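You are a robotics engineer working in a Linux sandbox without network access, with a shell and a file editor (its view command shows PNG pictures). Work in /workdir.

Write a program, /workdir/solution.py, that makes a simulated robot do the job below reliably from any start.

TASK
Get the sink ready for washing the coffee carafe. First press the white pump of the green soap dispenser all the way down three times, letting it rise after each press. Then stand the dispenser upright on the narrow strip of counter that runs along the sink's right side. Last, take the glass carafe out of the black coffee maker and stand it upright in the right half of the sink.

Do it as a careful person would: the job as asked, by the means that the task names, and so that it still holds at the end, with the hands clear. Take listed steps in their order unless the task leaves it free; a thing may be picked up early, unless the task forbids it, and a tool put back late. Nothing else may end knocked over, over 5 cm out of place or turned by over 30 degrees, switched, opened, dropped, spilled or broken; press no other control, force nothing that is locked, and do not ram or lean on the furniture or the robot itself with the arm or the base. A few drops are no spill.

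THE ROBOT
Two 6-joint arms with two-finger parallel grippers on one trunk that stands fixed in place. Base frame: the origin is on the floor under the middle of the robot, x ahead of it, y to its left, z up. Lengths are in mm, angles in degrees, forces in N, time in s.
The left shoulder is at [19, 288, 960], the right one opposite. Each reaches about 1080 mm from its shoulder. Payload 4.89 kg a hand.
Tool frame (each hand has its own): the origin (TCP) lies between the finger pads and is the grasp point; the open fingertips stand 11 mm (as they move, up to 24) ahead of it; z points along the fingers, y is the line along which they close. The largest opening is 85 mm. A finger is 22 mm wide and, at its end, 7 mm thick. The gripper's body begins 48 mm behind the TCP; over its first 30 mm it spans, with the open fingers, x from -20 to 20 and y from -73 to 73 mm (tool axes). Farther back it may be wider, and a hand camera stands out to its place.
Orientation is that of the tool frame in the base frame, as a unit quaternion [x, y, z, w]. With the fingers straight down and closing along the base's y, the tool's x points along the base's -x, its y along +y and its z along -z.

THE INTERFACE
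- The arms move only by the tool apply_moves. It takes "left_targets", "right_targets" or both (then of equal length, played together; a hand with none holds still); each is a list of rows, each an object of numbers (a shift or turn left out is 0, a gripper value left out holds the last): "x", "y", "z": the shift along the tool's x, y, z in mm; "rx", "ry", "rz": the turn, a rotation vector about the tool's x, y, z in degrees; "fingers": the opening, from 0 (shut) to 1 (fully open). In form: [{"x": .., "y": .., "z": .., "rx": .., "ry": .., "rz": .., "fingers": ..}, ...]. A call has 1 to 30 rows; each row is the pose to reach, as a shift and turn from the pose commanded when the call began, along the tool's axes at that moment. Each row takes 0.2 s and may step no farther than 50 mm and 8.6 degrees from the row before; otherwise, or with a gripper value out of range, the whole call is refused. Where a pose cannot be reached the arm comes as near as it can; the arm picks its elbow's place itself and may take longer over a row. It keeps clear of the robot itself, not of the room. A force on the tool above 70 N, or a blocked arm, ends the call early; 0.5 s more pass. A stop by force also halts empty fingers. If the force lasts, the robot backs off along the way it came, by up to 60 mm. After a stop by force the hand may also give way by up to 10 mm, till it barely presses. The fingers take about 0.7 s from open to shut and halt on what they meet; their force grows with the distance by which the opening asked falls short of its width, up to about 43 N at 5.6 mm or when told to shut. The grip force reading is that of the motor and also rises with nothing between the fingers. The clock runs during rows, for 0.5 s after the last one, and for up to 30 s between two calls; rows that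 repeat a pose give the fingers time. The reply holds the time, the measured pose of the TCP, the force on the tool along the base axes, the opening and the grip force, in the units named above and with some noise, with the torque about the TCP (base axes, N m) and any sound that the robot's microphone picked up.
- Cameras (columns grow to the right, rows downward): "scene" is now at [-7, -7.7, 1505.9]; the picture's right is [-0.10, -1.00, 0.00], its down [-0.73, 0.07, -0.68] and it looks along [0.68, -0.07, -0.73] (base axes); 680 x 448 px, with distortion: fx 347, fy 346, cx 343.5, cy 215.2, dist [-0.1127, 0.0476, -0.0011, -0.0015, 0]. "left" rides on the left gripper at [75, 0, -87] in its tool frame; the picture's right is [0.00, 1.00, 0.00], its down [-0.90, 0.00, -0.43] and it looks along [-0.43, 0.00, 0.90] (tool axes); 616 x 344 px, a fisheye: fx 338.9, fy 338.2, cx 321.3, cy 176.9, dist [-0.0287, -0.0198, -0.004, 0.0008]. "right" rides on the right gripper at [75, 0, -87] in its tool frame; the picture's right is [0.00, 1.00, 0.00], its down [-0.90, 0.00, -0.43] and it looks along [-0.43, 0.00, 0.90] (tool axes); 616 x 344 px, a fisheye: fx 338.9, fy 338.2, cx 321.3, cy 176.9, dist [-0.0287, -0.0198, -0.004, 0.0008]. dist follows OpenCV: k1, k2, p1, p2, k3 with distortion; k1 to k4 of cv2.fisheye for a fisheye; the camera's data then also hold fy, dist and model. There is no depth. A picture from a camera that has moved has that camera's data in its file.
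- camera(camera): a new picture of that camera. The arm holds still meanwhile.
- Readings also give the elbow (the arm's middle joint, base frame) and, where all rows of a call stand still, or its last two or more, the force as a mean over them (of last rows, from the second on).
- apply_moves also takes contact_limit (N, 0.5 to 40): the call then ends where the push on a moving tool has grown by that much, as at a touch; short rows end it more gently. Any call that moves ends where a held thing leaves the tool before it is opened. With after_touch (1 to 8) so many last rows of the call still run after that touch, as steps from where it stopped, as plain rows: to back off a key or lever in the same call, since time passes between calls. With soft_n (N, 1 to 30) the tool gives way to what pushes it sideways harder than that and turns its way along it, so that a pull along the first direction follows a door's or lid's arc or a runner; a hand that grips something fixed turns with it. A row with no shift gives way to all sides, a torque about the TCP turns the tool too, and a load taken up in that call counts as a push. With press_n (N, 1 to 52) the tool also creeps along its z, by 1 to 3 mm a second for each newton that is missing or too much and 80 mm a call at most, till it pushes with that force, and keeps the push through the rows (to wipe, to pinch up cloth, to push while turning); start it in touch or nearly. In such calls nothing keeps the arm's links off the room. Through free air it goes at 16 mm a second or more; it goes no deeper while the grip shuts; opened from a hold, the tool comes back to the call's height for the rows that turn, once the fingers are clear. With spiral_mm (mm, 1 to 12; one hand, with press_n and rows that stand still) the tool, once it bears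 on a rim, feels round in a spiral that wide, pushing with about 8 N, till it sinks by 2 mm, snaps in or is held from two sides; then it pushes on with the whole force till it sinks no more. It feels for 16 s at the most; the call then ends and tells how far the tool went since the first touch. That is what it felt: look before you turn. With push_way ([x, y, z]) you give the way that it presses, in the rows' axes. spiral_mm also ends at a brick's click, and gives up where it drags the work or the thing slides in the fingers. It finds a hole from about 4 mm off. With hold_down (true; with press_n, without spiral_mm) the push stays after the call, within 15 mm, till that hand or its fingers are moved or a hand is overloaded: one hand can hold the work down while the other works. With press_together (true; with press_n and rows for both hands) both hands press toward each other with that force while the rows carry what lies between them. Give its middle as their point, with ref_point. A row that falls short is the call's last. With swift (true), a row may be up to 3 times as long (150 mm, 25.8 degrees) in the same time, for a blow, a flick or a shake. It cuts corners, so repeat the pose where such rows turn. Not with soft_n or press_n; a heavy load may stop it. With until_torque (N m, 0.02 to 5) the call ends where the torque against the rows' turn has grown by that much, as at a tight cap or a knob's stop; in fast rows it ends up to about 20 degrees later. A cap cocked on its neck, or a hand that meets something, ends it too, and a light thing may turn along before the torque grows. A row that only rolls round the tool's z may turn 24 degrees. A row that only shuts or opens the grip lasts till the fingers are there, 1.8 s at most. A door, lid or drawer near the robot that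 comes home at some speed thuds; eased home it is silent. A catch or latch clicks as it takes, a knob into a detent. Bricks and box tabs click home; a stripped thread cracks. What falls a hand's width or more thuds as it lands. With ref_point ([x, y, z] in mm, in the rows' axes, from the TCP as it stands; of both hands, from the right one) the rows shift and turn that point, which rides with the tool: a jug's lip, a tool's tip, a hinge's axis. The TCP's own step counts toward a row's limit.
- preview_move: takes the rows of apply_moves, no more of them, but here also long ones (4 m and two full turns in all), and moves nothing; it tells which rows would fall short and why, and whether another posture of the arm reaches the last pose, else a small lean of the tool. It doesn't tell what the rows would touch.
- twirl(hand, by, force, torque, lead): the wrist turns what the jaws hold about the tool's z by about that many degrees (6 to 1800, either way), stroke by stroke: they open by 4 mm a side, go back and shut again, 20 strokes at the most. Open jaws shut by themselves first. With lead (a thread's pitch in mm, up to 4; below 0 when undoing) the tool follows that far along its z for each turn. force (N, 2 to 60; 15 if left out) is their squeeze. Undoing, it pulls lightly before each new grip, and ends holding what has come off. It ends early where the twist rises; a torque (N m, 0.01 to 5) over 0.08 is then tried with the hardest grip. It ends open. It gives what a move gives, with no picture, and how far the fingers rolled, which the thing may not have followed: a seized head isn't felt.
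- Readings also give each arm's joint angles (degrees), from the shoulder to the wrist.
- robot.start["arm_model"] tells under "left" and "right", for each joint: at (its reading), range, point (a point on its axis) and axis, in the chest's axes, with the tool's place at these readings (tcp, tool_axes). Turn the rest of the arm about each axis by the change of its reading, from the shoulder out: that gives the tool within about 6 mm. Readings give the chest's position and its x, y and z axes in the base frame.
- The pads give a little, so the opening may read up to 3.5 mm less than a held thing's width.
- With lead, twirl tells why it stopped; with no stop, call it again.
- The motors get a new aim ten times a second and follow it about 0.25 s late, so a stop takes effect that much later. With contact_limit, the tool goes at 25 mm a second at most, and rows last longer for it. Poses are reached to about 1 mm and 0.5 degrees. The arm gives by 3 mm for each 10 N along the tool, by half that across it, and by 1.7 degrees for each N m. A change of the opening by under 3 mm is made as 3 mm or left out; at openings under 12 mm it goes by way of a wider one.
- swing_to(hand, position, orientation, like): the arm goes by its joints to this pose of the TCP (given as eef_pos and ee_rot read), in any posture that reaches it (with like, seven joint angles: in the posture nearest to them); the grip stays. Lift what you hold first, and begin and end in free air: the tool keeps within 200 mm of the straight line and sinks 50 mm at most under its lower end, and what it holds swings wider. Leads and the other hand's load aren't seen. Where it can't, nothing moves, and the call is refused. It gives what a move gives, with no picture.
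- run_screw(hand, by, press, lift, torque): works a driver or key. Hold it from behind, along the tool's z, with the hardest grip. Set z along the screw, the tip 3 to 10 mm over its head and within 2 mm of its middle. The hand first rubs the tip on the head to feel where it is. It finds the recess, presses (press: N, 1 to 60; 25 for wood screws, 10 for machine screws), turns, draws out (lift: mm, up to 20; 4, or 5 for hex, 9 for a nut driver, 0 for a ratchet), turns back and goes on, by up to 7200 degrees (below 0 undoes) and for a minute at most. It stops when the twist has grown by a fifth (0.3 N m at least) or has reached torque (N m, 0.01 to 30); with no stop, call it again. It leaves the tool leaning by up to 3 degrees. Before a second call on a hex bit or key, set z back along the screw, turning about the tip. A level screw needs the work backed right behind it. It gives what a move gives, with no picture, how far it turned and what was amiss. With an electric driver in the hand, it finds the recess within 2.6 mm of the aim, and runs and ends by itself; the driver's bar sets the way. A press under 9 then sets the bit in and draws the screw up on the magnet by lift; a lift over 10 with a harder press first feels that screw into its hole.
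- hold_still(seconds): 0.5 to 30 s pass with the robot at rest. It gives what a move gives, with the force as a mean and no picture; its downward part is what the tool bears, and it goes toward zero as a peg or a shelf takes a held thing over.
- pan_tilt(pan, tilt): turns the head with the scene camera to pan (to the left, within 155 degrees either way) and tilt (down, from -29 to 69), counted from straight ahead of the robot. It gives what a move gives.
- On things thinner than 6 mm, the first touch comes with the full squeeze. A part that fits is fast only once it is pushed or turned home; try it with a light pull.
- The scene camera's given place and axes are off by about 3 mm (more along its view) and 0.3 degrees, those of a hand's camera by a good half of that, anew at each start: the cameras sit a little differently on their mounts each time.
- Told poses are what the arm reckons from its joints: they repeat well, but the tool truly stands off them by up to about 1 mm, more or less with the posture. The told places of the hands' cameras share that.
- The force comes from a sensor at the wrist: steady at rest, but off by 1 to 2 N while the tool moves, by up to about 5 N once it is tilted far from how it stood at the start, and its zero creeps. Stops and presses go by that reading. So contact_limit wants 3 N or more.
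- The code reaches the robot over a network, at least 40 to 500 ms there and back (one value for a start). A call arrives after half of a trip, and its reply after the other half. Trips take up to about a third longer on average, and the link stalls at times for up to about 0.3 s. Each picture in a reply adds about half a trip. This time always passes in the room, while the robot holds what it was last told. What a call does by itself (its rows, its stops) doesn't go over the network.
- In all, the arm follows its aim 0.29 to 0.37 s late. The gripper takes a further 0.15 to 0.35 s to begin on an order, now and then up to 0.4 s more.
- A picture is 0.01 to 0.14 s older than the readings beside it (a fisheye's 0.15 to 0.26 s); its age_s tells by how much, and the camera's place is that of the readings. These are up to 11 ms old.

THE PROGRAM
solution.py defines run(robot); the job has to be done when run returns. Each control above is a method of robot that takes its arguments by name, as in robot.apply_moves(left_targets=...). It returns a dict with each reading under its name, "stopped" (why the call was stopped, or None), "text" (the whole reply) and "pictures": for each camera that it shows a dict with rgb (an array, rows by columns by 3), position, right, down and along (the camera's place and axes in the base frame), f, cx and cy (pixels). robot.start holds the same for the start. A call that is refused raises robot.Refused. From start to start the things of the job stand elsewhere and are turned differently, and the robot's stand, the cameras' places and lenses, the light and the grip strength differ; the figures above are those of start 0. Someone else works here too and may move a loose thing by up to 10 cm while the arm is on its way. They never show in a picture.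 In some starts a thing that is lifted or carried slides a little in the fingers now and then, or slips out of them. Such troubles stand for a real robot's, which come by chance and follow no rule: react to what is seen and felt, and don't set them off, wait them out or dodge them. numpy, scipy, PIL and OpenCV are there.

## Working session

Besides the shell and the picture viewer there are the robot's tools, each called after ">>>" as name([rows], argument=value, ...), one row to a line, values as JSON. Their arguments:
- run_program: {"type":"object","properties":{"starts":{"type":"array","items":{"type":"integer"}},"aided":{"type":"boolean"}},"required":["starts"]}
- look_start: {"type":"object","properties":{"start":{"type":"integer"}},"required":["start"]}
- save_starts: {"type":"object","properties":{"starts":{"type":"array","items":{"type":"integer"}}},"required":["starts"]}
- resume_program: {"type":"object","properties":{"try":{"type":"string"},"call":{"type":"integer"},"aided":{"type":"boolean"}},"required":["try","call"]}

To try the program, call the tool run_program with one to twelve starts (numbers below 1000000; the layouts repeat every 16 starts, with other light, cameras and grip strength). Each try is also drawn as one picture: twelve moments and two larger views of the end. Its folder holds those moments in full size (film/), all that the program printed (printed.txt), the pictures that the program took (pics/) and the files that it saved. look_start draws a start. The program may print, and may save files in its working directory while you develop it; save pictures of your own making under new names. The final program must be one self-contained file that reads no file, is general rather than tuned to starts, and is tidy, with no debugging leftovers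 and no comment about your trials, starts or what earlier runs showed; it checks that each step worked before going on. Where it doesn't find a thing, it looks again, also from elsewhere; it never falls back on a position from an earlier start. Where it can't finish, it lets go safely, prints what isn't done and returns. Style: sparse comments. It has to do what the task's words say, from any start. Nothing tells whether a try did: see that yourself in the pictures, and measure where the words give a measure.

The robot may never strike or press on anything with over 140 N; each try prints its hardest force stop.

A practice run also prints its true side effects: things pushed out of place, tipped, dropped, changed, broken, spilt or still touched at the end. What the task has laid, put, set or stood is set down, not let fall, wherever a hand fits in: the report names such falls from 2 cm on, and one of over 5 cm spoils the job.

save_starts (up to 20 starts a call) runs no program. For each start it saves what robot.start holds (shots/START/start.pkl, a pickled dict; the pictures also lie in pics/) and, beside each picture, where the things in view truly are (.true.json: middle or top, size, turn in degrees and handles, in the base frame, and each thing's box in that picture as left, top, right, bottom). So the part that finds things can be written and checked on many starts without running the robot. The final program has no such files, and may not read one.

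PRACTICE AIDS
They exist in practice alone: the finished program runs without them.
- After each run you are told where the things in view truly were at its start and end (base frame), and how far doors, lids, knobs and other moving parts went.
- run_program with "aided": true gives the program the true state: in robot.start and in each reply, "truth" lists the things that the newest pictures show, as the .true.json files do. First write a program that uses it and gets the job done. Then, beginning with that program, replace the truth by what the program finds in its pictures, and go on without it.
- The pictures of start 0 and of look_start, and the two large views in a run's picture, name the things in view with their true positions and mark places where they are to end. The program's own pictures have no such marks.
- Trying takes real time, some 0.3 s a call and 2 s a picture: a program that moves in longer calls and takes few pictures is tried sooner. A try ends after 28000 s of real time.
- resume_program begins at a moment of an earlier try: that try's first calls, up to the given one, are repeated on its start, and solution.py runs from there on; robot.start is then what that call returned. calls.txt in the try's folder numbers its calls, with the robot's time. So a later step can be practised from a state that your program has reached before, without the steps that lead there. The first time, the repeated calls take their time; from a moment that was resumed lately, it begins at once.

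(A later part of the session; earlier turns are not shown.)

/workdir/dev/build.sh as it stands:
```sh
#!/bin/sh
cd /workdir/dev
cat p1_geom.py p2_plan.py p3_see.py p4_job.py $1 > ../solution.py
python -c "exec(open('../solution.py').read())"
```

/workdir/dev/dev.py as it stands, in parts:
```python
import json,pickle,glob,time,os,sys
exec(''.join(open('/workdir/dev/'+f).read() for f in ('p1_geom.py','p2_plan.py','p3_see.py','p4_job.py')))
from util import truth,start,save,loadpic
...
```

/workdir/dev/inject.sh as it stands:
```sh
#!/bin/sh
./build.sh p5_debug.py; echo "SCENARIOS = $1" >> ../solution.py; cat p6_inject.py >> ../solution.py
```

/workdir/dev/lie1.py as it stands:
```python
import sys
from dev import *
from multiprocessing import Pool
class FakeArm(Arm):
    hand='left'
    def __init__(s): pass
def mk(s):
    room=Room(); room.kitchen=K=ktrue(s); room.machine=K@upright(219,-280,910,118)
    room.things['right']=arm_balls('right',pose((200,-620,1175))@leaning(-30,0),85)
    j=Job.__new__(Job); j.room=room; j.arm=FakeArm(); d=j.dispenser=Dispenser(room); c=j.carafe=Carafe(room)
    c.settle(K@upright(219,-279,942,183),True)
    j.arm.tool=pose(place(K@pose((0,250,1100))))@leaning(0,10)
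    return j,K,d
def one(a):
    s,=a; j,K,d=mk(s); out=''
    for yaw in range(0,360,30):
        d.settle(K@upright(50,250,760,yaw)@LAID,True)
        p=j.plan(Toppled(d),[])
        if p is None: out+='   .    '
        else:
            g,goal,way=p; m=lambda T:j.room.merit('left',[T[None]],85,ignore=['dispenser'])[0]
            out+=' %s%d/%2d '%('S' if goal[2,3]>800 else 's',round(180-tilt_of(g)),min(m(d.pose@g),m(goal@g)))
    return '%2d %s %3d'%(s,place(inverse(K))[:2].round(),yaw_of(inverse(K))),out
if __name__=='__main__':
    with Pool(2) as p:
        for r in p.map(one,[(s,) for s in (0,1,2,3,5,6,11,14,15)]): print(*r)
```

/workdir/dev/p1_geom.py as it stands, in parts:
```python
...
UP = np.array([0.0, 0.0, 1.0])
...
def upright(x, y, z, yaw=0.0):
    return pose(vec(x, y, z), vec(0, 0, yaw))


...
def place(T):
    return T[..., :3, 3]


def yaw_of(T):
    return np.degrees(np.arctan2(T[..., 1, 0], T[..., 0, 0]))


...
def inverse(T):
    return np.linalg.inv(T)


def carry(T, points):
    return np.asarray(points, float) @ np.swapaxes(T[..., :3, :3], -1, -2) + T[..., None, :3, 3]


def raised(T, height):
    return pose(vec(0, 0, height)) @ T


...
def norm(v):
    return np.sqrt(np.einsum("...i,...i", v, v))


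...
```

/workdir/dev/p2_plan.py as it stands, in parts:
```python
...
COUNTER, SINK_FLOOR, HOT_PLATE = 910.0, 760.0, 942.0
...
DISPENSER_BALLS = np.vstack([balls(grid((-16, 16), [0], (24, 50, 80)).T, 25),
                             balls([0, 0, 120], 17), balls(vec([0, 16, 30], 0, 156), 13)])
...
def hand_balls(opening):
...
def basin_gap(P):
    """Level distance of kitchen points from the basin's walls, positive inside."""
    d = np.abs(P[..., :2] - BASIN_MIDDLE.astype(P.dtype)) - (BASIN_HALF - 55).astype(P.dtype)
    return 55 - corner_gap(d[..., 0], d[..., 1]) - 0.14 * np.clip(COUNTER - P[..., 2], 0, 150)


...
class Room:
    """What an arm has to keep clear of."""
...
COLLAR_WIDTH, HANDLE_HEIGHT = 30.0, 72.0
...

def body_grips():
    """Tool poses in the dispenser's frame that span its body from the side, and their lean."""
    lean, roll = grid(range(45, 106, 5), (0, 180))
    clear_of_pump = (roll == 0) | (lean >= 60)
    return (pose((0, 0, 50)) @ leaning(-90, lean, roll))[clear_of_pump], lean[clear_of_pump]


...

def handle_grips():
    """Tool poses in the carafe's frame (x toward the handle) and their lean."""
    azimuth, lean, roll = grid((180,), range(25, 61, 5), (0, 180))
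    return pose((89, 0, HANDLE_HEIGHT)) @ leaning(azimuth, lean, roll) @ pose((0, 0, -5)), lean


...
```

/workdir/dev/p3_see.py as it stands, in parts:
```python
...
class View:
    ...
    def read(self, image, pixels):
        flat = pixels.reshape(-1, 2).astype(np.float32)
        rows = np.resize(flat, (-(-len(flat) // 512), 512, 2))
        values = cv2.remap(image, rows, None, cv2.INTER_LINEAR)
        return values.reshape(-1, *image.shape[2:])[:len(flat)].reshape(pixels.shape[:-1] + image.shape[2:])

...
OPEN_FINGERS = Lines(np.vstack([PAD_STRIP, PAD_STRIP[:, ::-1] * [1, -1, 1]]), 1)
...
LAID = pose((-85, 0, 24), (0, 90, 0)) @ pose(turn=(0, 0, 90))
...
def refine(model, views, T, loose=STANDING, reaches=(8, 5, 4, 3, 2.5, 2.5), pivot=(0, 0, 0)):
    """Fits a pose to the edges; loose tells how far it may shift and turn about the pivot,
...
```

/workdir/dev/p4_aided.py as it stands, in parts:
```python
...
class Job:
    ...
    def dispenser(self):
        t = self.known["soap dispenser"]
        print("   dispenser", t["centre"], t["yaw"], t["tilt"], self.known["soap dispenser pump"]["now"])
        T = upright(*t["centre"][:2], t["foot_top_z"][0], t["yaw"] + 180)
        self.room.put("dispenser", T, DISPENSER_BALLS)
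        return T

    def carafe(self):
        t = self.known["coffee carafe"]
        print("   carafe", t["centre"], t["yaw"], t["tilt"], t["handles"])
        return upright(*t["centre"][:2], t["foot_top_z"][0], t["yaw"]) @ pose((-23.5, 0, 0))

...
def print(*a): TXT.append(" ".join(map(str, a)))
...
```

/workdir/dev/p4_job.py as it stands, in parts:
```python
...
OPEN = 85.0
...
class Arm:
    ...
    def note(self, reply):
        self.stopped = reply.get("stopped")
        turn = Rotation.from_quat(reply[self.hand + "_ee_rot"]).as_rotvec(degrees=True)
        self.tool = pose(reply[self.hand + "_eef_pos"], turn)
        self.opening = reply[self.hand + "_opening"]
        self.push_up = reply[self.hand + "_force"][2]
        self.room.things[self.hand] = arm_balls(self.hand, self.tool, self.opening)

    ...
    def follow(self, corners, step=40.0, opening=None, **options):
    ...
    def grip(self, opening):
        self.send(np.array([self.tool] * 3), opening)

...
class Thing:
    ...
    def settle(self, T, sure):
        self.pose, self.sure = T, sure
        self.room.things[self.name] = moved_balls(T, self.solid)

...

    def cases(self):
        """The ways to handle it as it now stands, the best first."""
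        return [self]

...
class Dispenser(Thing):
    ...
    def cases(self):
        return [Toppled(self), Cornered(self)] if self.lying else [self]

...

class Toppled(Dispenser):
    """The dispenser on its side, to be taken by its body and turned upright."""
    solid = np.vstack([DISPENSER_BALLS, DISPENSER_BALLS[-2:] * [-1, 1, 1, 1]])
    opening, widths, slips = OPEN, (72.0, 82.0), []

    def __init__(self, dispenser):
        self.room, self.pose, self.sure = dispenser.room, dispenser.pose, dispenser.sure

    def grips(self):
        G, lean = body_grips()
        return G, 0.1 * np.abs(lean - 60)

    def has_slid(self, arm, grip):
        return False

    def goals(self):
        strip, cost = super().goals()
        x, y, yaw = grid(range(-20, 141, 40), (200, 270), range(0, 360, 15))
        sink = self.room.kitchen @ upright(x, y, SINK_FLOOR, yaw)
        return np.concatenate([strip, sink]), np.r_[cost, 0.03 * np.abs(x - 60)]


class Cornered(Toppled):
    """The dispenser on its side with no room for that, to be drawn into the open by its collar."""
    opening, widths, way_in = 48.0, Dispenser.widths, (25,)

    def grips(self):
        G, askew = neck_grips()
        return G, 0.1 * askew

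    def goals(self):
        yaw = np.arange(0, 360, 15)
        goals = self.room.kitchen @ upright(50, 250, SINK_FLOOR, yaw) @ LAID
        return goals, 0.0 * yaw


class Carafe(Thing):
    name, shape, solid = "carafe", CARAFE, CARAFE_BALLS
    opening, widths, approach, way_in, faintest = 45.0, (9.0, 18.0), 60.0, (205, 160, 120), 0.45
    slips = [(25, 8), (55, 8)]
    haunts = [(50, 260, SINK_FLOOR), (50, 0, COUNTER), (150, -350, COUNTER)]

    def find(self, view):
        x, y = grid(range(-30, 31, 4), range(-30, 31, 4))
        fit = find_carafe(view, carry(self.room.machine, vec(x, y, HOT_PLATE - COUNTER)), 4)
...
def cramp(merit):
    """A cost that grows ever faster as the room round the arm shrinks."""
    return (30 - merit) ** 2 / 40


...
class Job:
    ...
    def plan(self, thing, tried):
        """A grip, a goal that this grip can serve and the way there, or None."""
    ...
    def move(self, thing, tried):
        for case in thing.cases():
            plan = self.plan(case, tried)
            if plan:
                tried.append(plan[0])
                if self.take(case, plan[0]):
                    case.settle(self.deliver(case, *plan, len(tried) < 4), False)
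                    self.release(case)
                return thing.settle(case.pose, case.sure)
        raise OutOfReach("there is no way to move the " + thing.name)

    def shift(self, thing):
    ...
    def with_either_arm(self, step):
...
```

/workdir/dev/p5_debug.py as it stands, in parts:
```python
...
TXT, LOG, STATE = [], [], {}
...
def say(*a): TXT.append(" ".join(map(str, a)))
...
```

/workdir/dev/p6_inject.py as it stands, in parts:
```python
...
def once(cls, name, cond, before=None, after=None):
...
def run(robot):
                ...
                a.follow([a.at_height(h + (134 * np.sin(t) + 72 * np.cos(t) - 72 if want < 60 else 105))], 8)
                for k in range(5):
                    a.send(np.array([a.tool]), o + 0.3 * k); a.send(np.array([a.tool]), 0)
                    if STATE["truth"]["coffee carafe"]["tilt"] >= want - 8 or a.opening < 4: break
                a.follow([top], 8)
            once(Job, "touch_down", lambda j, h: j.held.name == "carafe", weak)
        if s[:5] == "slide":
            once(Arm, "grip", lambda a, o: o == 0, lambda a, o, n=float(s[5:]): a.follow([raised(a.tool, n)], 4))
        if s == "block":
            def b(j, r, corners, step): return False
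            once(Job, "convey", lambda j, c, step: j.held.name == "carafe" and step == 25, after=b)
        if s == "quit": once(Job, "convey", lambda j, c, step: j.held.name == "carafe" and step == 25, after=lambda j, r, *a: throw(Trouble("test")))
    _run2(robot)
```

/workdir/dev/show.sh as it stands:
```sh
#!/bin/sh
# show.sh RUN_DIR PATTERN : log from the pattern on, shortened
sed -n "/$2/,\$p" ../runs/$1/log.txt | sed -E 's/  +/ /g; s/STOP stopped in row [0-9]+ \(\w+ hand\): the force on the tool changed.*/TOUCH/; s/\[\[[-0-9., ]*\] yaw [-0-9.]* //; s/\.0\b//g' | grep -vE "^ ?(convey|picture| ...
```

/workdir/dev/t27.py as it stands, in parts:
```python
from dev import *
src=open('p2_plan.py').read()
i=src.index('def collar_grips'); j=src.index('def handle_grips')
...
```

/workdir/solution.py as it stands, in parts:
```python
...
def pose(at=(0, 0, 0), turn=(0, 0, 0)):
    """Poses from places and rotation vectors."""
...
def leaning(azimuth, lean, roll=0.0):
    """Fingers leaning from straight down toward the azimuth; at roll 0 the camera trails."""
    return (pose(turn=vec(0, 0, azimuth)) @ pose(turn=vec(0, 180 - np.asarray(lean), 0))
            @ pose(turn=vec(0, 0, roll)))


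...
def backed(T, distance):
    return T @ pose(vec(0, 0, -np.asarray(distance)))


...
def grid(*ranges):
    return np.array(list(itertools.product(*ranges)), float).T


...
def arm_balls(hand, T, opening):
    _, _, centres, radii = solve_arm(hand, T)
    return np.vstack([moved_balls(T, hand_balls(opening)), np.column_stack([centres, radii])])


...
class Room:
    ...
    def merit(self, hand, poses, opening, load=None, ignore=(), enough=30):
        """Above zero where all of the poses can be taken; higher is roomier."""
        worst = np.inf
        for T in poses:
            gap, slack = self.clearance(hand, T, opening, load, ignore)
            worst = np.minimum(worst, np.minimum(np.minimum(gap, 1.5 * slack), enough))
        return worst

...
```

```bash
cd /workdir/dev
cp final_v6.py ../solution.py
cat > lie2.py <<'E'
from lie1 import *
def one(a):
    s,hand=a; j,K,d=mk(s); room=j.room
    if hand=='right':
        del room.things['right']; room.things['left']=arm_balls('left',pose((200,620,1175))@leaning(30,0),85)
    rows=[]
    for y in (160,200,250,300,380):
        row=''
        for x in (-70,-30,10,50,90,130,170):
            az,lean,roll=grid(range(-60,121,15),range(0,61,5),(0,180))
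            T=K@pose((x,y,786))@leaning(az,lean,roll)
            m=room.merit(hand,[T,backed(T,70)],85)
            ok=m>0
            row+=' %2d-%2d@%3d'%(lean[ok].min(),lean[ok].max(),az[m.argmax()]) if ok.any() else '     .    '
        rows.append('  y%3d'%y+row)
    return '%d %s\n'%(s,hand)+'\n'.join(rows)
with Pool(2) as p:
    for r in p.map(one,[(s,h) for s in (1,11,14) for h in ('left','right')]): print(r)
E
python lie2.py
```

```text
1 left
  y160     .      0-30@-60  0-50@-60  5-40@-60 25-30@-45     .         .    
  y200  0- 0@-30  0-30@-60  0-50@-60 10-35@-45 15-25@-15     .         .    
  y250  0- 0@-30  0-30@-60  5-40@-45 10-40@-30 20-25@ 15     .         .    
  y300  0- 0@-30  0-30@-45 10-45@-45 15-35@  0     .         .         .    
  y380     .     10-30@  0 20-30@  0     .         .         .         .    
1 right
  y160     .      0- 5@-60  5- 5@120  5- 5@120     .         .         .    
  y200     .     10-25@ 30 10-25@ 15 10-25@ 45 15-20@ 30 20-20@ 45     .    
  y250     .     20-25@ 90 20-20@ 75     .         .         .         .    
  y300     .         .         .         .         .         .         .    
  y380     .         .         .         .         .         .         .    
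11 left
  y160     .      0-30@-60 10-45@-45     .         .         .         .    
  y200  0- 0@-30  5-30@-60 10-40@-45 20-30@  0     .         .         .    
  y250  0- 0@-30  5-25@-45 15-40@-30     .         .         .         .    
  y300     .     10-25@ 15 20-35@-15     .         .         .         .    
  y380     .     25-25@ 60     .         .         .         .         .    
11 right
  y160     .      5- 5@120  5- 5@120     .         .         .         .    
  y200     .     10-25@ 30 15-25@105 15-20@ 30 20-20@ 45     .         .    
  y250     .         .         .         .         .         .         .    
  y300     .         .         .         .         .         .         .    
  y380     .         .         .         .         .         .         .    
14 left
  y160     .      0-30@-60  0-50@-60 15-35@-45     .         .         .    
  y200  0- 0@-30  0-30@-60  5-40@-45 10-40@-30 20-25@ 15     .         .    
  y250  0- 0@-30  0-30@-45 10-45@-45 15-35@  0     .         .         .    
  y300  0- 0@-30  5-30@-30 15-35@-30 25-30@-15     .         .         .    
  y380     .     15-25@ 75 25-25@ 15     .         .         .         .    
14 right
  y160     .         .         .         .         .         .         .    
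  y200     .     20-25@105     .         .         .         .         .    
  y250     .         .         .         .         .         .         .    
  y300     .         .         .         .         .         .         .    
  y380     .         .         .         .         .         .         .    
```

```bash
cd /workdir/dev; python - <<'E'
s=open('p2_plan.py').read()
a=s.index('def body_grips'); b=s.index('def handle_grips')
s=s[:a]+'''def clear_of_dispenser(G, opening):
    """Whether the gripper's body and camera keep off the dispenser."""
    hand = hand_balls(opening)
    hand = hand[hand[:, 2] < -60]
    distance = norm(carry(G, hand[:, :3])[:, :, None] - DISPENSER_BALLS[:, :3])
    return (distance - hand[:, 3:] - DISPENSER_BALLS[:, 3]).min((1, 2)) > 3


def body_grips():
    """Tool poses in the dispenser's frame that span its body from the side, and their lean."""
    lean, roll = grid(range(45, 111, 5), (0, 180))
    G = pose((0, 0, 50)) @ leaning(-90, lean, roll)
    return (column[clear_of_dispenser(G, 78)] for column in (G, lean))


def neck_grips():
    """Tool poses in the dispenser's frame that pinch its collar from the side, and how askew they are."""
    azimuth, lean, roll = grid(range(-120, -59, 10), range(60, 131, 10), (0, 180))
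    G = pose((0, 0, 124)) @ leaning(azimuth, lean, roll) @ pose((0, 0, -13))
    return (column[clear_of_dispenser(G, COLLAR_WIDTH)] for column in (G, np.hypot(azimuth + 90, lean - 90)))


'''+s[b:]
open('p2_plan.py','w').write(s)

s=open('p4_job.py').read()
a=s.index('class Toppled'); b=s.index('class Carafe')
s=s[:a]+'''class Toppled(Dispenser):
    """The dispenser on its side, to be taken by its body and turned upright."""
    solid = np.vstack([DISPENSER_BALLS, DISPENSER_BALLS[-2:] * [-1, 1, 1, 1]])
    opening, widths, slips = OPEN, (72.0, 82.0), []

    def __init__(self, dispenser, hand):
        self.room, self.pose, self.sure, self.hand = dispenser.room, dispenser.pose, dispenser.sure, hand

    def grips(self):
        G, lean = body_grips()
        return G, 0.1 * np.abs(lean - 60)

    def has_slid(self, arm, grip):
        return False


class Cornered(Toppled):
    """The dispenser on its side with no room for that, to be drawn into the open by its collar."""
    opening, widths, way_in = 48.0, Dispenser.widths, (25,)

    def grips(self):
        G, askew = neck_grips()
        return G, 0.1 * askew

    def goals(self):
        room = self.room
        x, y, yaw = grid(range(-50, 71, 20), range(160, 281, 30), range(0, 360, 15))
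        goals = room.kitchen @ upright(x, y, SINK_FLOOR, yaw) @ LAID
        walls = basin_gap(carry(inverse(room.kitchen) @ goals, self.solid[:, :3])) - self.solid[:, 3]
        goals = goals[walls.min(1) > 10]
        (grips, _), (stands, _) = body_grips(), super().goals()

        def merit(poses):
            return room.merit(self.hand, [poses, backed(poses, self.approach)], OPEN, ignore=[self.name])

        best = np.max([np.minimum(merit(goals @ G), merit(stands @ G).max()) for G in grips], 0)
        return goals[best > 4], 2 * cramp(best[best > 4])


'''+s[b:]
s=s.replace('''    def cases(self):
        """The ways''','''    def cases(self, hand):
        """The ways''')
s=s.replace('''    def cases(self):
        return [Toppled(self), Cornered(self)] if self.lying else [self]''','''    def cases(self, hand):
        return [Toppled(self, hand), Cornered(self, hand)] if self.lying else [self]''')
s=s.replace("thing.cases()","thing.cases(self.arm.hand)")
open('p4_job.py','w').write(s)
E
cat > lie3.py <<'E'
from lie1 import *
import collections
def one(a):
    s,seed=a; j,K,d=mk(s); rng=np.random.default_rng(seed*16+s); t0=time.process_time()
    while True:
        x,y,yaw=rng.uniform(-90,150),rng.uniform(130,310),rng.uniform(0,360)
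        T=upright(x,y,760,yaw)@LAID
        if (basin_gap(carry(T,d.solid[:,:3]))-d.solid[:,3]).min()>0: break
    d.settle(K@T,True); res=''
    for step in range(3):
        for c in d.cases('left'):
            p=j.plan(c,[])
            if p: break
        if not p: res+='X'; break
        res+=type(c).__name__[0]
        d.settle(p[1],True)
        if not d.lying: break
    return s,round(x),round(y),round(yaw),res,round(time.process_time()-t0)
if __name__=='__main__':
    with Pool(2) as p: R=p.map(one,[(s,k) for s in eval(sys.argv[1]) for k in range(int(sys.argv[2]))],1)
    for s in eval(sys.argv[1]): print(s,dict(collections.Counter(r[4] for r in R if r[0]==s)),'max t',max(r[5] for r in R if r[0]==s),'fail',[r[1:4] for r in R if r[0]==s and 'X' in r[4]])
E
time python lie3.py "(0,1,2,5,11,14)" 16
```

```text
0 {'CT': 8, 'T': 5, 'X': 3} max t 3 fail [(136, 224, 24), (142, 273, 354), (139, 253, 75)]
1 {'CT': 10, 'T': 6} max t 3 fail []
2 {'CT': 4, 'T': 12} max t 4 fail []
5 {'T': 14, 'CT': 2} max t 4 fail []
11 {'CT': 8, 'X': 7, 'T': 1} max t 2 fail [(77, 186, 44), (111, 236, 81), (51, 279, 42), (74, 298, 271), (124, 222, 88), (97, 192, 31), (42, 290, 79)]
14 {'CT': 6, 'X': 7, 'T': 3} max t 2 fail [(59, 298, 31), (133, 222, 257), (106, 299, 191), (141, 269, 327), (143, 270, 214), (131, 280, 332), (117, 200, 359)]
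real	1m15.556s
user	2m17.883s
sys	0m9.442s
```

```bash
cd /workdir/dev
cat > probe7.py <<'E'

def _run(robot):
    job = Job.__new__(Job); job.robot = robot; room = job.room = Room(); STATE["job"] = job
    for name, hand in (("arm", "left"), ("idle", "right")):
        arm = Arm.__new__(Arm); arm.robot, arm.hand, arm.room = robot, hand, room
        arm.note(robot.start); arm.mount_error = np.zeros(3); setattr(job, name, arm)
    room.kitchen = K = upright(*KPOSE); room.machine = K @ upright(219, -280, 910, 118)
    job.dispenser, job.carafe = Dispenser(room), Carafe(room)
    job.held, job.hanging, job.presses, job.hand_views = None, 0.0, 3, []
    job.refit_room = lambda view: None
    job.carafe.settle(K @ upright(219, -279, 942, 183), False)
    job.dispenser.settle(K @ upright(60, 200, 760), False)
    job.arm.grip(OPEN)
    view = job.arm.view(); view.hidden[:] = 0
    fit, q = refine(OPEN_FINGERS, [view], job.arm.tool, (3, 3, 3, 0, 0, 0), (12, 12, 8, 5, 3, 2.5))
    job.arm.mount_error = -place(inverse(job.arm.tool) @ fit) * (q > 0.75); say("mount", q, job.arm.mount_error)
    job.with_either_arm(lambda: job.shift(job.dispenser))
    print("stood")
E
(cat p1_geom.py p2_plan.py p3_see.py p4_job.py p5_debug.py; echo "KPOSE=(530,415,0,0)"; cat probe7.py) > ../solution.py; python -c "exec(open('../solution.py').read())"
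```

```text
(no output)
```

>>> resume_program(try="038_start502", call=47, aided=true)

```text
start 502: the program ran to its end; ended at 166 s after 27 calls; force stops 0; side effects: none; picture: runs/040_start502/film.png
truly, at the start (base frame, mm): soap dispenser pump middle [637.0, 628.0, 918.0], slid to -0.0 (shut 0.0, open 13.0); soap dispenser middle [642.0, 620.0, 828.0], turned -58.0 degrees; sink counter top [530.0, 415.0, 910.0], turned -90.0 degrees; coffee carafe middle [727.0, 135.0, 997.0], turned -177.0 degrees; kitchen sink top [590.0, 639.0, 760.0], turned -90.0 degrees; coffee maker lid middle [765.0, 106.0, 1161.0], turned to -0.0 degrees (shut 0.0, open 58.0); drip coffee maker middle [763.0, 107.0, 1032.0], turned -152.0 degrees
truly, at the end (base frame, mm): soap dispenser pump middle [621.0, 414.0, 1068.0], slid to -0.0 (shut 0.0, open 13.0); soap dispenser middle [631.0, 415.0, 978.0], turned 5.0 degrees; sink counter top [530.0, 415.0, 910.0], turned -90.0 degrees; coffee carafe middle [727.0, 135.0, 997.0], turned -177.0 degrees; kitchen sink top [590.0, 639.0, 760.0], turned -90.0 degrees; lid middle [825.0, 422.0, 1153.0], turned -75.0 degrees; lid middle [830.0, 535.0, 1096.0], turned -80.0 degrees; paper towel roll middle [775.0, 305.0, 1057.0], turned -90.0 degrees; drip coffee maker plug middle [882.0, 382.0, 1255.0], turned -90.0 degrees; outlet reset button middle [898.0, 412.0, 1243.0], slid to 3.0 (shut 0.0, open 3.0); outlet test button middle [896.0, 412.0, 1267.0], slid to -0.0 (shut 0.0, open 3.0); soap refill bottle middle [825.0, 422.0, 1034.0], turned -75.0 degrees; dish soap bottle middle [830.0, 535.0, 1007.0], turned -80.0 degrees; drip coffee maker cord middle [846.0, 282.0, 1055.0]; coffee maker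 lid middle [765.0, 106.0, 1161.0], turned to -0.0 degrees (shut 0.0, open 58.0); coffee maker switch middle [711.0, 206.0, 927.0], turned to -0.0 degrees (shut 0.0, open 14.0)
truly, parts that move: soap dispenser pump slides from 0 (shut) to 13 (open) mm: -0 at the start, -0 to 13 on the way, -0 at the end; coffee maker lid turns from 0 (shut) to 58 (open) degrees: -0 at the start, -0 to -0 on the way, -0 at the end; faucet lever turns from 0 (shut) to 28 (open) degrees: -0 at the start, -0 to -0 on the way, -0 at the end; outlet test button slides from 0 (shut) to 3 (open) mm: -0 at the start, -0 to -0 on the way, -0 at the end; coffee maker switch turns from 0 (shut) to 14 (open) degrees: -0 at the start, -0 to -0 on the way, -0 at the end; sink cabinet right door turns from 0 (shut) to 105 (open) degrees: 0 at the start, 0 to 0 on the way, 0 at the end; outlet reset button slides from 0 (shut) to 3 (open) mm: 3 at the start, 3 to 3 on the way, 3 at the end
stood
```

```bash
cd /workdir/dev; cp final_v6.py ../solution.py; ./show.sh 040_start502 "mount" | head -60
```

```text
mount 0.9999999986570144 [-0.4 2.2 1.7]
 #3 t 95.8 l n9 cl - at [ 554.5 650.8 1055.6] F [-0.1 0.4 -0.2] o 85.1 
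 find q 0.80 (1.8s)
 #5 t 103.6 l n25 cl - at [ 563.2 553.9 1080.9] F [ 0. 0. -0.2] o 85.1 
 find q 0.69 (1.6s)
 locate dispenser None [576.2 603.4 784. ] -89 K [ 46.2 188.4 784. ] yaw -88.8 tilt 90 [757, 812]] (3.5s)
 plan lean 65 at [ 0. 0. 50.] goal [100. -3. 910.] yaw 0 merit 9 9 way gap 7 slack 14 (1.1s)
 #7 t 112.9 l n24 cl - at [497.3 601.4 846.7] F [-0.4 0.4 -0.8] o 85.1 
 again q 0.46 shift [ 2.8 -0.3 0. ]
 still_there dispenser True [579. 603.1 784. ] -90 K [ 49. 188.1 784. ] yaw -89.6 tilt 90 [757, 812]] (0.3s)
 #9 t 117.5 l n17 cl 6 at [529.4 602.8 784.4] F [-0.7 0.1 -1. ] o 85.1 
 again q 0.35 shift [-1. -0.7 0. ]
 still_there dispenser True [578. 602.4 784. ] -92 K [ 48. 187.4 784. ] yaw -91.7 tilt 90 [757, 812]] (0.2s)
 #11 t 120.2 l n3 cl - at [529.4 602.9 784.6] F [-0.8 0. -1.1] o 76.8 
 take dispenser True [578. 602.4 784. ] -92 K [ 48. 187.4 784. ] yaw -91.7 tilt 90 [757, 812]] (1.4s)
 #12 t 123.8 l n14 cl 10 at [527.6 604.1 838.5] F [-0.8 -0.1 -3.9] o 76.8 tilt 91 [811, 866]] 
 #13 t 128.6 l n20 cl - at [ 620.8 624.9 1073.7] F [-0.3 0.3 -3. ] o 76.8 tilt 61 [1020, 1145]] 
 #14 t 133.4 l n20 cl - at [ 611.3 624.7 1147. ] F [ 0.3 2.3 -4. ] o 76.8 tilt 47 [1084, 1236]] 
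 #15 t 138.1 l n20 cl - at [ 626.2 539.2 1134.8] F [-1.1 0. -3.4] o 76.8 tilt 27 [1072, 1231]] 
 #16 t 142.7 l n19 cl - at [ 630.7 412.4 1014.5] F [-1.4 -1.5 -0.7] o 76.5 tilt 4 [958, 1098]] 
 #17 t 143.8 l n0 cl - at [ 630.7 412.4 1014.5] F [-1.4 -1.2 -0.7] o 76.5 tilt 4 [958, 1098]] 
 #18 t 147.3 l n14 cl 4 at [630.8 412.1 979.5] F [-1.2 -1.9 -0.5] o 76.5 tilt 4 [923, 1063]] 
 #19 t 149.5 l n13 cl 4 at [630.6 412.8 965.3] F [-1.5 -1.6 -0.9] o 76.5 tilt 0 [910, 1047]] TOUCH
 #20 t 150.9 l n3 cl - at [630.6 412.8 965.5] F [-1.6 -1.5 -1. ] o 76.5 tilt 0 [911, 1048]] 
 roll_upright 960 (0.0s)
 #21 t 152.2 l n6 cl 7 at [630.7 412.8 965. ] F [-1.5 -1.7 2.1] o 76.5 tilt 0 [910, 1047]] TOUCH
 #22 t 153.8 l n0 cl - at [630.7 412.8 965. ] F [-1.5 -1.3 1.8] o 76.5 tilt 0 [910, 1047]] 
 unload True (0.0s)
 deliver [100. -3. 910.] yaw 0 (0.2s)
 #23 t 155.1 l n3 cl - at [630.8 412.8 965.1] F [-1.4 -1.6 1.5] o 79.7 tilt 0 [910, 1047]] 
 #24 t 156.9 l n3 cl - at [630.8 412.8 965.1] F [-1.7 -1.4 1.9] o 85.1 tilt 0 [910, 1047]] 
 #25 t 161.1 l n17 cl 10 at [630.2 475.6 994.9] F [-1.2 -1.7 1.7] o 85.1 
 release dispenser None [630. 412. 910.] 0 K [100. -3. 910.] yaw 0 tilt 0 [910, 1047]] (0.0s)
 #26 t 166.2 l n18 cl - at [ 616.4 461. 1205.9] F [-0.2 0.7 -0.7] o 85.1 
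 find q 0.93 (0.7s)
 locate dispenser None [630.5 414.6 910. ] -175 K [100.5 -0.4 910. ] yaw -175.1 tilt 0 [910, 1047]] (1.5s)
shift dispenser None [630.5 414.6 910. ] -175 K [100.5 -0.4 910. ] yaw -175.1 tilt 0 [910, 1047]] (7.7s)
```

View /workdir/runs/040_start502/film.png

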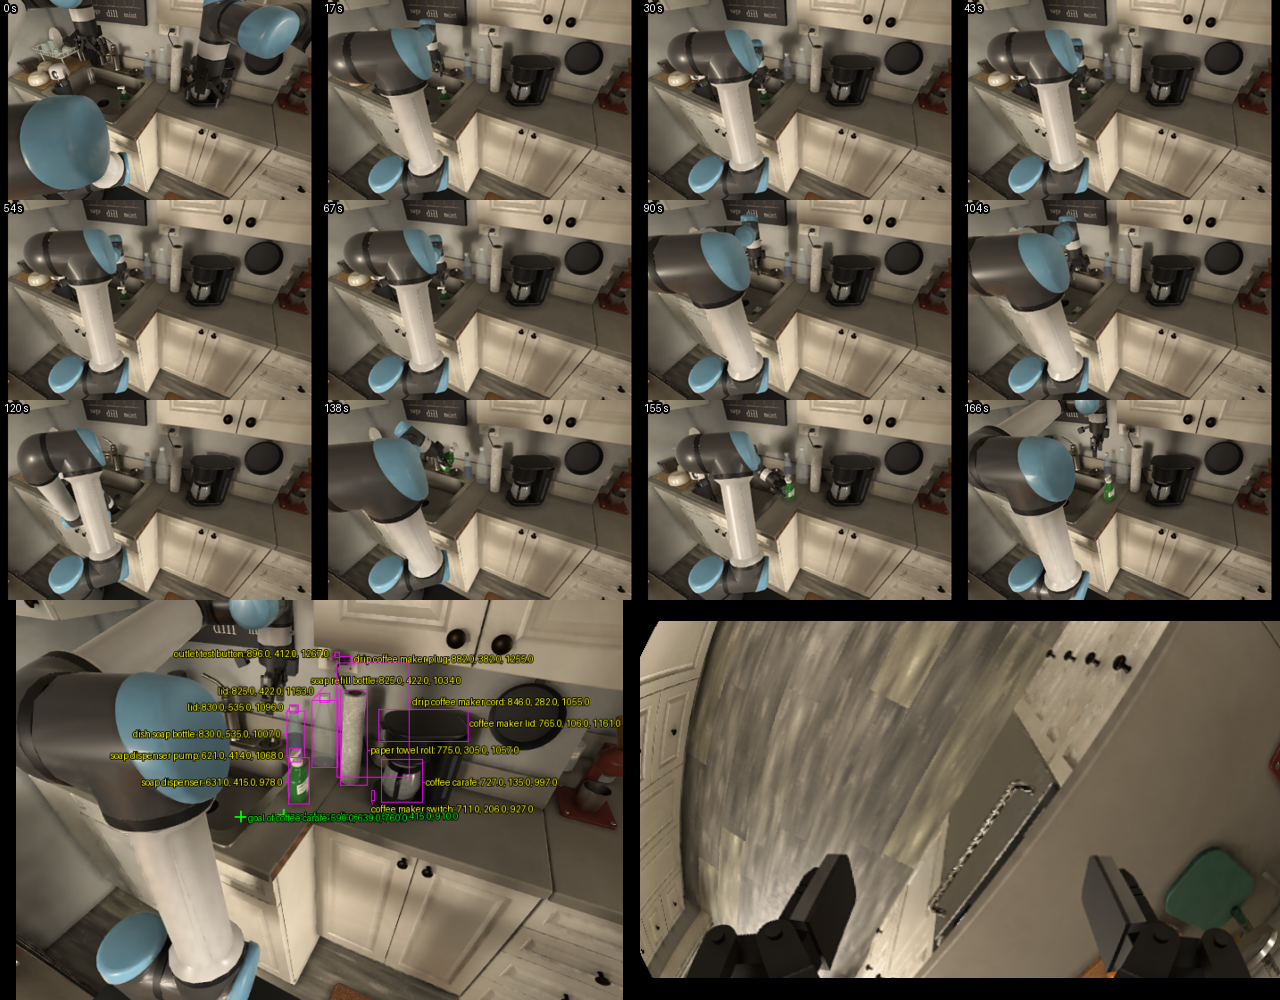

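```bash
cd /workdir/dev; python - <<'E'
s=open('p6_inject.py').read()
s=s.replace('''        if s == "block":''','''        if s[:4] == "fall":
            def f(j, corners, step, q=[float(v) for v in s[4:].split(",")]):
                a, K = j.arm, j.room.kitchen
                foot = place(j.held.pose); spot = carry(K, [[q[0], q[1], SINK_FLOOR]])[0]
                a.follow([pose(spot - foot + 20 * UP) @ a.tool], 15)
                az = np.radians(q[2] + yaw_of(K)); c = place(a.tool)
                a.follow([pose(c, 28 * np.array([-np.sin(az), np.cos(az), 0])) @ pose(-c) @ a.tool], 15)
                a.grip(70); a.follow([raised(a.tool, 120)], 15); a.grip(0)
            once(Job, "convey", lambda j, c, step: j.held.name == "dispenser" and step == 25, f)
        if s == "block":''')
open('p6_inject.py','w').write(s)
E
cat inject.sh; ./inject.sh '{1:"fall30,230,100", 11:"fall10,220,270", 14:"fall0,230,20", 2:"fall60,170,0", 0:"fall40,220,180", 5:"fall60,220,270"}'
```

```text
#!/bin/sh
./build.sh p5_debug.py; echo "SCENARIOS = $1" >> ../solution.py; cat p6_inject.py >> ../solution.py
```

>>> run_program(starts=[1,11,14,2,0,5], aided=true)

```text
start 1: the program ran to its end; ended at 278 s after 104 calls; force stops 0; side effects: none; picture: runs/041_start1/film.png
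truly, at the start (base frame, mm): soap dispenser pump middle [949.0, 85.0, 918.0], slid to -0.0 (shut 0.0, open 13.0); soap dispenser middle [940.0, 81.0, 828.0], turned -152.0 degrees; sink counter top [739.0, -81.0, 910.0], turned -135.0 degrees; coffee carafe middle [681.0, -419.0, 997.0], turned 138.0 degrees; kitchen sink top [940.0, 35.0, 760.0], turned -135.0 degrees; coffee maker lid middle [687.0, -466.0, 1161.0], turned to -0.0 degrees (shut 0.0, open 58.0); drip coffee maker middle [686.0, -464.0, 1032.0], turned 163.0 degrees; coffee maker switch middle [719.0, -356.0, 927.0], turned to -0.0 degrees (shut 0.0, open 14.0)
truly, at the end (base frame, mm): soap dispenser pump middle [816.0, -153.0, 1068.0], slid to -0.0 (shut 0.0, open 13.0); soap dispenser middle [806.0, -156.0, 978.0], turned -165.0 degrees; sink counter top [739.0, -81.0, 910.0], turned -135.0 degrees; coffee carafe middle [964.0, -3.0, 815.0], turned 106.0 degrees; kitchen sink top [940.0, 35.0, 760.0], turned -135.0 degrees; paper towel roll middle [834.0, -332.0, 1057.0], turned -135.0 degrees; coffee maker lid middle [687.0, -466.0, 1161.0], turned to -0.0 degrees (shut 0.0, open 58.0); lid middle [953.0, -285.0, 1153.0], turned -120.0 degrees; soap refill bottle middle [953.0, -285.0, 1034.0], turned -120.0 degrees; lid middle [1036.0, -208.0, 1096.0], turned -125.0 degrees; coffee maker switch middle [719.0, -356.0, 927.0], turned to -0.0 degrees (shut 0.0, open 14.0); drip coffee maker middle [686.0, -464.0, 1032.0], turned 163.0 degrees; drip coffee maker cord middle [869.0, -398.0, 1055.0]; dish soap bottle middle [1036.0, -208.0, 1007.0], turned -125.0 degrees; small skillet middle [597.0, -717.0, 1229.0], turned -135.0 degrees; drip coffee maker plug middle [965.0, -354.0, 1255.0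], turned -135.0 degrees
truly, parts that move: soap dispenser pump slides from 0 (shut) to 13 (open) mm: -0 at the start, -0 to 13 on the way, -0 at the end; coffee maker lid turns from 0 (shut) to 58 (open) degrees: -0 at the start, -0 to -0 on the way, -0 at the end; coffee maker switch turns from 0 (shut) to 14 (open) degrees: -0 at the start, -0 to -0 on the way, -0 at the end; faucet lever turns from 0 (shut) to 28 (open) degrees: -0 at the start, -0 to -0 on the way, -0 at the end
Done.

start 11: the program ran to its end; ended at 184 s after 77 calls; force stops 0; side effects: hand soap tipped; hand soap was dropped, not set down; soap dispenser was let fall 12 cm into its place; picture: runs/041_start11/film.png
truly, at the start (base frame, mm): soap dispenser pump middle [972.0, -28.0, 918.0], slid to -0.0 (shut 0.0, open 13.0); soap dispenser middle [964.0, -22.0, 828.0], turned 145.0 degrees; sink counter top [774.0, -117.0, 910.0], turned -135.0 degrees; coffee carafe middle [716.0, -454.0, 997.0], turned 138.0 degrees; kitchen sink top [975.0, -1.0, 760.0], turned -135.0 degrees; coffee maker lid middle [722.0, -501.0, 1161.0], turned to -0.0 degrees (shut 0.0, open 58.0); drip coffee maker middle [721.0, -499.0, 1032.0], turned 163.0 degrees; coffee maker switch middle [754.0, -392.0, 927.0], turned to -0.0 degrees (shut 0.0, open 14.0); paper towel roll middle [870.0, -368.0, 1057.0], turned -135.0 degrees; drip coffee maker cord middle [904.0, -433.0, 1055.0]; small skillet middle [632.0, -753.0, 1229.0], turned -135.0 degrees
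truly, at the end (base frame, mm): soap dispenser pump middle [1093.0, 203.0, 783.0], slid to -0.0 (shut 0.0, open 13.0); soap dispenser middle [1034.0, 134.0, 784.0], turned 146.0 degrees; sink counter top [774.0, -117.0, 910.0], turned -135.0 degrees; coffee carafe middle [716.0, -454.0, 997.0], turned 138.0 degrees; kitchen sink top [975.0, -1.0, 760.0], turned -135.0 degrees; dish soap bottle middle [1071.0, -244.0, 1007.0], turned -125.0 degrees; lid middle [1071.0, -244.0, 1096.0], turned -125.0 degrees; sink stopper middle [1154.0, -164.0, 932.0], turned -135.0 degrees; soap refill bottle middle [988.0, -320.0, 1034.0], turned -120.0 degrees; spoon middle [1135.0, 303.0, 940.0], turned 161.0 degrees; lid middle [988.0, -320.0, 1153.0], turned -120.0 degrees; paper towel roll middle [870.0, -368.0, 1057.0], turned -135.0 degrees; fork middle [1178.0, 316.0, 942.0], turned -124.0 degrees
truly, parts that move: soap dispenser pump slides from 0 (shut) to 13 (open) mm: -0 at the start, -0 to 13 on the way, -0 at the end; coffee maker lid turns from 0 (shut) to 58 (open) degrees: -0 at the start, -0 to -0 on the way, -0 at the end; coffee maker switch turns from 0 (shut) to 14 (open) degrees: -0 at the start, -0 to -0 on the way, -0 at the end; mug cabinet right door turns from 0 (shut) to 105 (open) degrees: 0 at the start, 0 to 0 on the way, 0 at the end; faucet lever turns from 0 (shut) to 28 (open) degrees: -0 at the start, -0 to -0 on the way, -0 at the end; front right burner knob turns from 0 (shut) to 160 (open) degrees: -0 at the start, -0 to -0 on the way, -0 at the end; back right burner knob turns from 0 (shut) to 160 (open) degrees: -0 at the start, -0 to -0 on the way, -0 at the end
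Stopped: there is no way to move the dispenser. Not done: stand the dispenser on the strip; stand the carafe in the sink; check that the dispenser still stands on the strip.

start 14: the program ran to its end; ended at 300 s after 110 calls; force stops 0; side effects: none; picture: runs/041_start14/film.png
truly, at the start (base frame, mm): soap dispenser pump middle [1013.0, 144.0, 918.0], slid to -0.0 (shut 0.0, open 13.0); soap dispenser middle [1022.0, 139.0, 828.0], turned -29.0 degrees; sink counter top [774.0, -46.0, 910.0], turned -135.0 degrees; coffee carafe middle [716.0, -383.0, 997.0], turned 138.0 degrees; coffee maker lid middle [722.0, -430.0, 1161.0], turned to -0.0 degrees (shut 0.0, open 58.0); drip coffee maker middle [722.0, -429.0, 1032.0], turned 163.0 degrees
truly, at the end (base frame, mm): soap dispenser pump middle [819.0, -98.0, 1068.0], slid to -0.0 (shut 0.0, open 13.0); soap dispenser middle [826.0, -105.0, 978.0], turned -45.0 degrees; sink counter top [774.0, -46.0, 910.0], turned -135.0 degrees; coffee carafe middle [1010.0, 44.0, 815.0], turned 116.0 degrees; kitchen sink top [975.0, 70.0, 760.0], turned -135.0 degrees; paper towel roll middle [870.0, -297.0, 1057.0], turned -135.0 degrees; lid middle [988.0, -249.0, 1153.0], turned -120.0 degrees; coffee maker lid middle [722.0, -430.0, 1161.0], turned to -0.0 degrees (shut 0.0, open 58.0); lid middle [1071.0, -173.0, 1096.0], turned -125.0 degrees; soap refill bottle middle [988.0, -249.0, 1034.0], turned -120.0 degrees; coffee maker switch middle [754.0, -321.0, 927.0], turned to -0.0 degrees (shut 0.0, open 14.0); drip coffee maker cord middle [904.0, -363.0, 1055.0]; drip coffee maker plug middle [1000.0, -318.0, 1255.0], turned -135.0 degrees; drip coffee maker middle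 [722.0, -429.0, 1032.0], turned 163.0 degrees; dish soap bottle middle [1071.0, -173.0, 1007.0], turned -125.0 degrees; small skillet middle [633.0, -682.0, 1229.0], turned -135.0 degrees
truly, parts that move: soap dispenser pump slides from 0 (shut) to 13 (open) mm: -0 at the start, -0 to 13 on the way, -0 at the end; coffee maker lid turns from 0 (shut) to 58 (open) degrees: -0 at the start, -0 to -0 on the way, -0 at the end; faucet lever turns from 0 (shut) to 28 (open) degrees: -0 at the start, -0 to -0 on the way, -0 at the end; coffee maker switch turns from 0 (shut) to 14 (open) degrees: -0 at the start, -0 to -0 on the way, -0 at the end
Done.

start 2: the program ran to its end; ended at 280 s after 113 calls; force stops 0; side effects: none; picture: runs/041_start2/film.png
truly, at the start (base frame, mm): soap dispenser pump middle [588.0, 724.0, 918.0], slid to -0.0 (shut 0.0, open 13.0); soap dispenser middle [582.0, 716.0, 828.0], turned -126.0 degrees; sink counter top [530.0, 465.0, 910.0], turned -90.0 degrees; coffee carafe middle [727.0, 185.0, 997.0], turned -177.0 degrees; kitchen sink top [590.0, 689.0, 760.0], turned -90.0 degrees; coffee maker lid middle [765.0, 156.0, 1161.0], turned to -0.0 degrees (shut 0.0, open 58.0)
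truly, at the end (base frame, mm): soap dispenser pump middle [618.0, 462.0, 1068.0], slid to -0.0 (shut 0.0, open 13.0); soap dispenser middle [628.0, 462.0, 978.0], turned 3.0 degrees; sink counter top [530.0, 465.0, 910.0], turned -90.0 degrees; coffee carafe middle [578.0, 704.0, 815.0], turned 120.0 degrees; kitchen sink top [590.0, 689.0, 760.0], turned -90.0 degrees; lid middle [825.0, 472.0, 1153.0], turned -75.0 degrees; lid middle [830.0, 585.0, 1096.0], turned -80.0 degrees; paper towel roll middle [775.0, 355.0, 1057.0], turned -90.0 degrees; soap refill bottle middle [825.0, 472.0, 1034.0], turned -75.0 degrees; dish soap bottle middle [830.0, 585.0, 1007.0], turned -80.0 degrees; drip coffee maker plug middle [882.0, 432.0, 1255.0], turned -90.0 degrees; outlet reset button middle [898.0, 462.0, 1243.0], slid to 3.0 (shut 0.0, open 3.0); outlet test button middle [896.0, 462.0, 1267.0], slid to -0.0 (shut 0.0, open 3.0); drip coffee maker cord middle [846.0, 332.0, 1055.0]; sink stopper middle [832.0, 700.0, 932.0], turned -90.0 degrees; coffee maker switch middle [711.0, 256.0, 927.0], turned to -0.0 degrees (shut 0.0, open 14.0)
truly, parts that move: soap dispenser pump slides from 0 (shut) to 13 (open) mm: -0 at the start, -0 to 13 on the way, -0 at the end; coffee maker lid turns from 0 (shut) to 58 (open) degrees: -0 at the start, -0 to -0 on the way, -0 at the end; faucet lever turns from 0 (shut) to 28 (open) degrees: -0 at the start, -0 to -0 on the way, -0 at the end; coffee maker switch turns from 0 (shut) to 14 (open) degrees: -0 at the start, -0 to -0 on the way, -0 at the end; outlet test button slides from 0 (shut) to 3 (open) mm: -0 at the start, -0 to -0 on the way, -0 at the end; sink cabinet right door turns from 0 (shut) to 105 (open)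 degrees: 0 at the start, 0 to 0 on the way, 0 at the end; outlet reset button slides from 0 (shut) to 3 (open) mm: 3 at the start, 3 to 3 on the way, 3 at the end
Done.

start 0: the program ran to its end; ended at 185 s after 79 calls; force stops 0; side effects: hand soap tipped; hand soap was dropped, not set down; soap dispenser was let fall 8 cm into its place; picture: runs/041_start0/film.png
truly, at the start (base frame, mm): soap dispenser pump middle [939.0, 86.0, 918.0], slid to -0.0 (shut 0.0, open 13.0); soap dispenser middle [941.0, 96.0, 828.0], turned 78.0 degrees; sink counter top [704.0, -46.0, 910.0], turned -135.0 degrees; coffee carafe middle [645.0, -383.0, 997.0], turned 138.0 degrees; kitchen sink top [904.0, 70.0, 760.0], turned -135.0 degrees; coffee maker lid middle [651.0, -430.0, 1161.0], turned to -0.0 degrees (shut 0.0, open 58.0); drip coffee maker middle [651.0, -429.0, 1032.0], turned 163.0 degrees; coffee maker switch middle [684.0, -321.0, 927.0], turned to -0.0 degrees (shut 0.0, open 14.0); paper towel roll middle [799.0, -297.0, 1057.0], turned -135.0 degrees
truly, at the end (base frame, mm): soap dispenser pump middle [751.0, 142.0, 783.0], slid to -0.0 (shut 0.0, open 13.0); soap dispenser middle [837.0, 113.0, 784.0], turned 65.0 degrees; sink counter top [704.0, -46.0, 910.0], turned -135.0 degrees; coffee carafe middle [645.0, -383.0, 997.0], turned 138.0 degrees; kitchen sink top [904.0, 70.0, 760.0], turned -135.0 degrees; spoon middle [1064.0, 374.0, 940.0], turned 161.0 degrees; fork middle [1033.0, 410.0, 941.0], turned 93.0 degrees; fork middle [1108.0, 387.0, 942.0], turned -124.0 degrees; sink stopper middle [1083.0, -93.0, 932.0], turned -135.0 degrees; cutlery caddy middle [1075.0, 410.0, 855.0], turned -135.0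 degrees; spoon middle [1105.0, 434.0, 940.0], turned -55.0 degrees; faucet lever middle [1216.0, 40.0, 1125.0], turned to -0.0 degrees (shut 0.0, open 28.0); dish soap bottle middle [1001.0, -173.0, 1007.0], turned -125.0 degrees; lid middle [1001.0, -173.0, 1096.0], turned -125.0 degrees; coffee maker lid middle [651.0, -430.0, 1161.0], turned to -0.0 degrees (shut 0.0, open 58.0); drip coffee maker middle [651.0, -429.0, 1032.0], turned 163.0 degrees
truly, parts that move: soap dispenser pump slides from 0 (shut) to 13 (open) mm: -0 at the start, -0 to 13 on the way, -0 at the end; coffee maker lid turns from 0 (shut) to 58 (open) degrees: -0 at the start, -0 to -0 on the way, -0 at the end; coffee maker switch turns from 0 (shut) to 14 (open) degrees: -0 at the start, -0 to -0 on the way, -0 at the end; faucet lever turns from 0 (shut) to 28 (open) degrees: -0 at the start, -0 to -0 on the way, -0 at the end; outlet test button slides from 0 (shut) to 3 (open) mm: -0 at the start, -0 to -0 on the way, -0 at the end
Stopped: the dispenser wasn't found. Not done: stand the dispenser on the strip; stand the carafe in the sink; check that the dispenser still stands on the strip.

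start 5: the program ran to its end; ended at 572 s after 202 calls; force stops 0; side effects: hand soap tipped; fork was pushed out of place; teaspoon was pushed out of place; spoon was pushed out of place; fork was pushed out of place; hand soap was dropped, not set down; picture: runs/041_start5/film.png
truly, at the start (base frame, mm): soap dispenser pump middle [556.0, 710.0, 918.0], slid to -0.0 (shut 0.0, open 13.0); soap dispenser middle [563.0, 704.0, 828.0], turned -39.0 degrees; sink counter top [630.0, 415.0, 910.0], turned -90.0 degrees; coffee carafe middle [827.0, 135.0, 997.0], turned -177.0 degrees; kitchen sink top [690.0, 639.0, 760.0], turned -90.0 degrees
truly, at the end (base frame, mm): soap dispenser pump middle [661.0, 869.0, 773.0], slid to -0.0 (shut 0.0, open 13.0); soap dispenser middle [683.0, 781.0, 782.0], turned 7.0 degrees; sink counter top [630.0, 415.0, 910.0], turned -90.0 degrees; coffee carafe middle [827.0, 135.0, 997.0], turned -177.0 degrees; kitchen sink top [690.0, 639.0, 760.0], turned -90.0 degrees; cutlery caddy middle [560.0, 1009.0, 855.0], turned -74.0 degrees; spoon middle [530.0, 1005.0, 929.0], turned 43.0 degrees; sink stopper middle [932.0, 650.0, 932.0], turned -90.0 degrees; faucet lever middle [932.0, 837.0, 1125.0], turned to -0.0 degrees (shut 0.0, open 28.0); dish soap bottle middle [930.0, 535.0, 1007.0], turned -80.0 degrees; shaker bottle middle [935.0, 1055.0, 1029.0], turned -90.0 degrees; lid middle [930.0, 535.0, 1096.0], turned -80.0 degrees
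truly, parts that move: soap dispenser pump slides from 0 (shut) to 13 (open) mm: -0 at the start, -0 to 13 on the way, -0 at the end; faucet lever turns from 0 (shut) to 28 (open) degrees: -0 at the start, -0 to -0 on the way, -0 at the end; coffee maker switch turns from 0 (shut) to 14 (open) degrees: -0 at the start, -0 to -0 on the way, -0 at the end; coffee maker lid turns from 0 (shut) to 58 (open) degrees: -0 at the start, -0 to -0 on the way, -0 at the end
Stopped: the dispenser wouldn't stay where it belongs. Not done: stand the dispenser on the strip; stand the carafe in the sink; check that the dispenser still stands on the strip.
```

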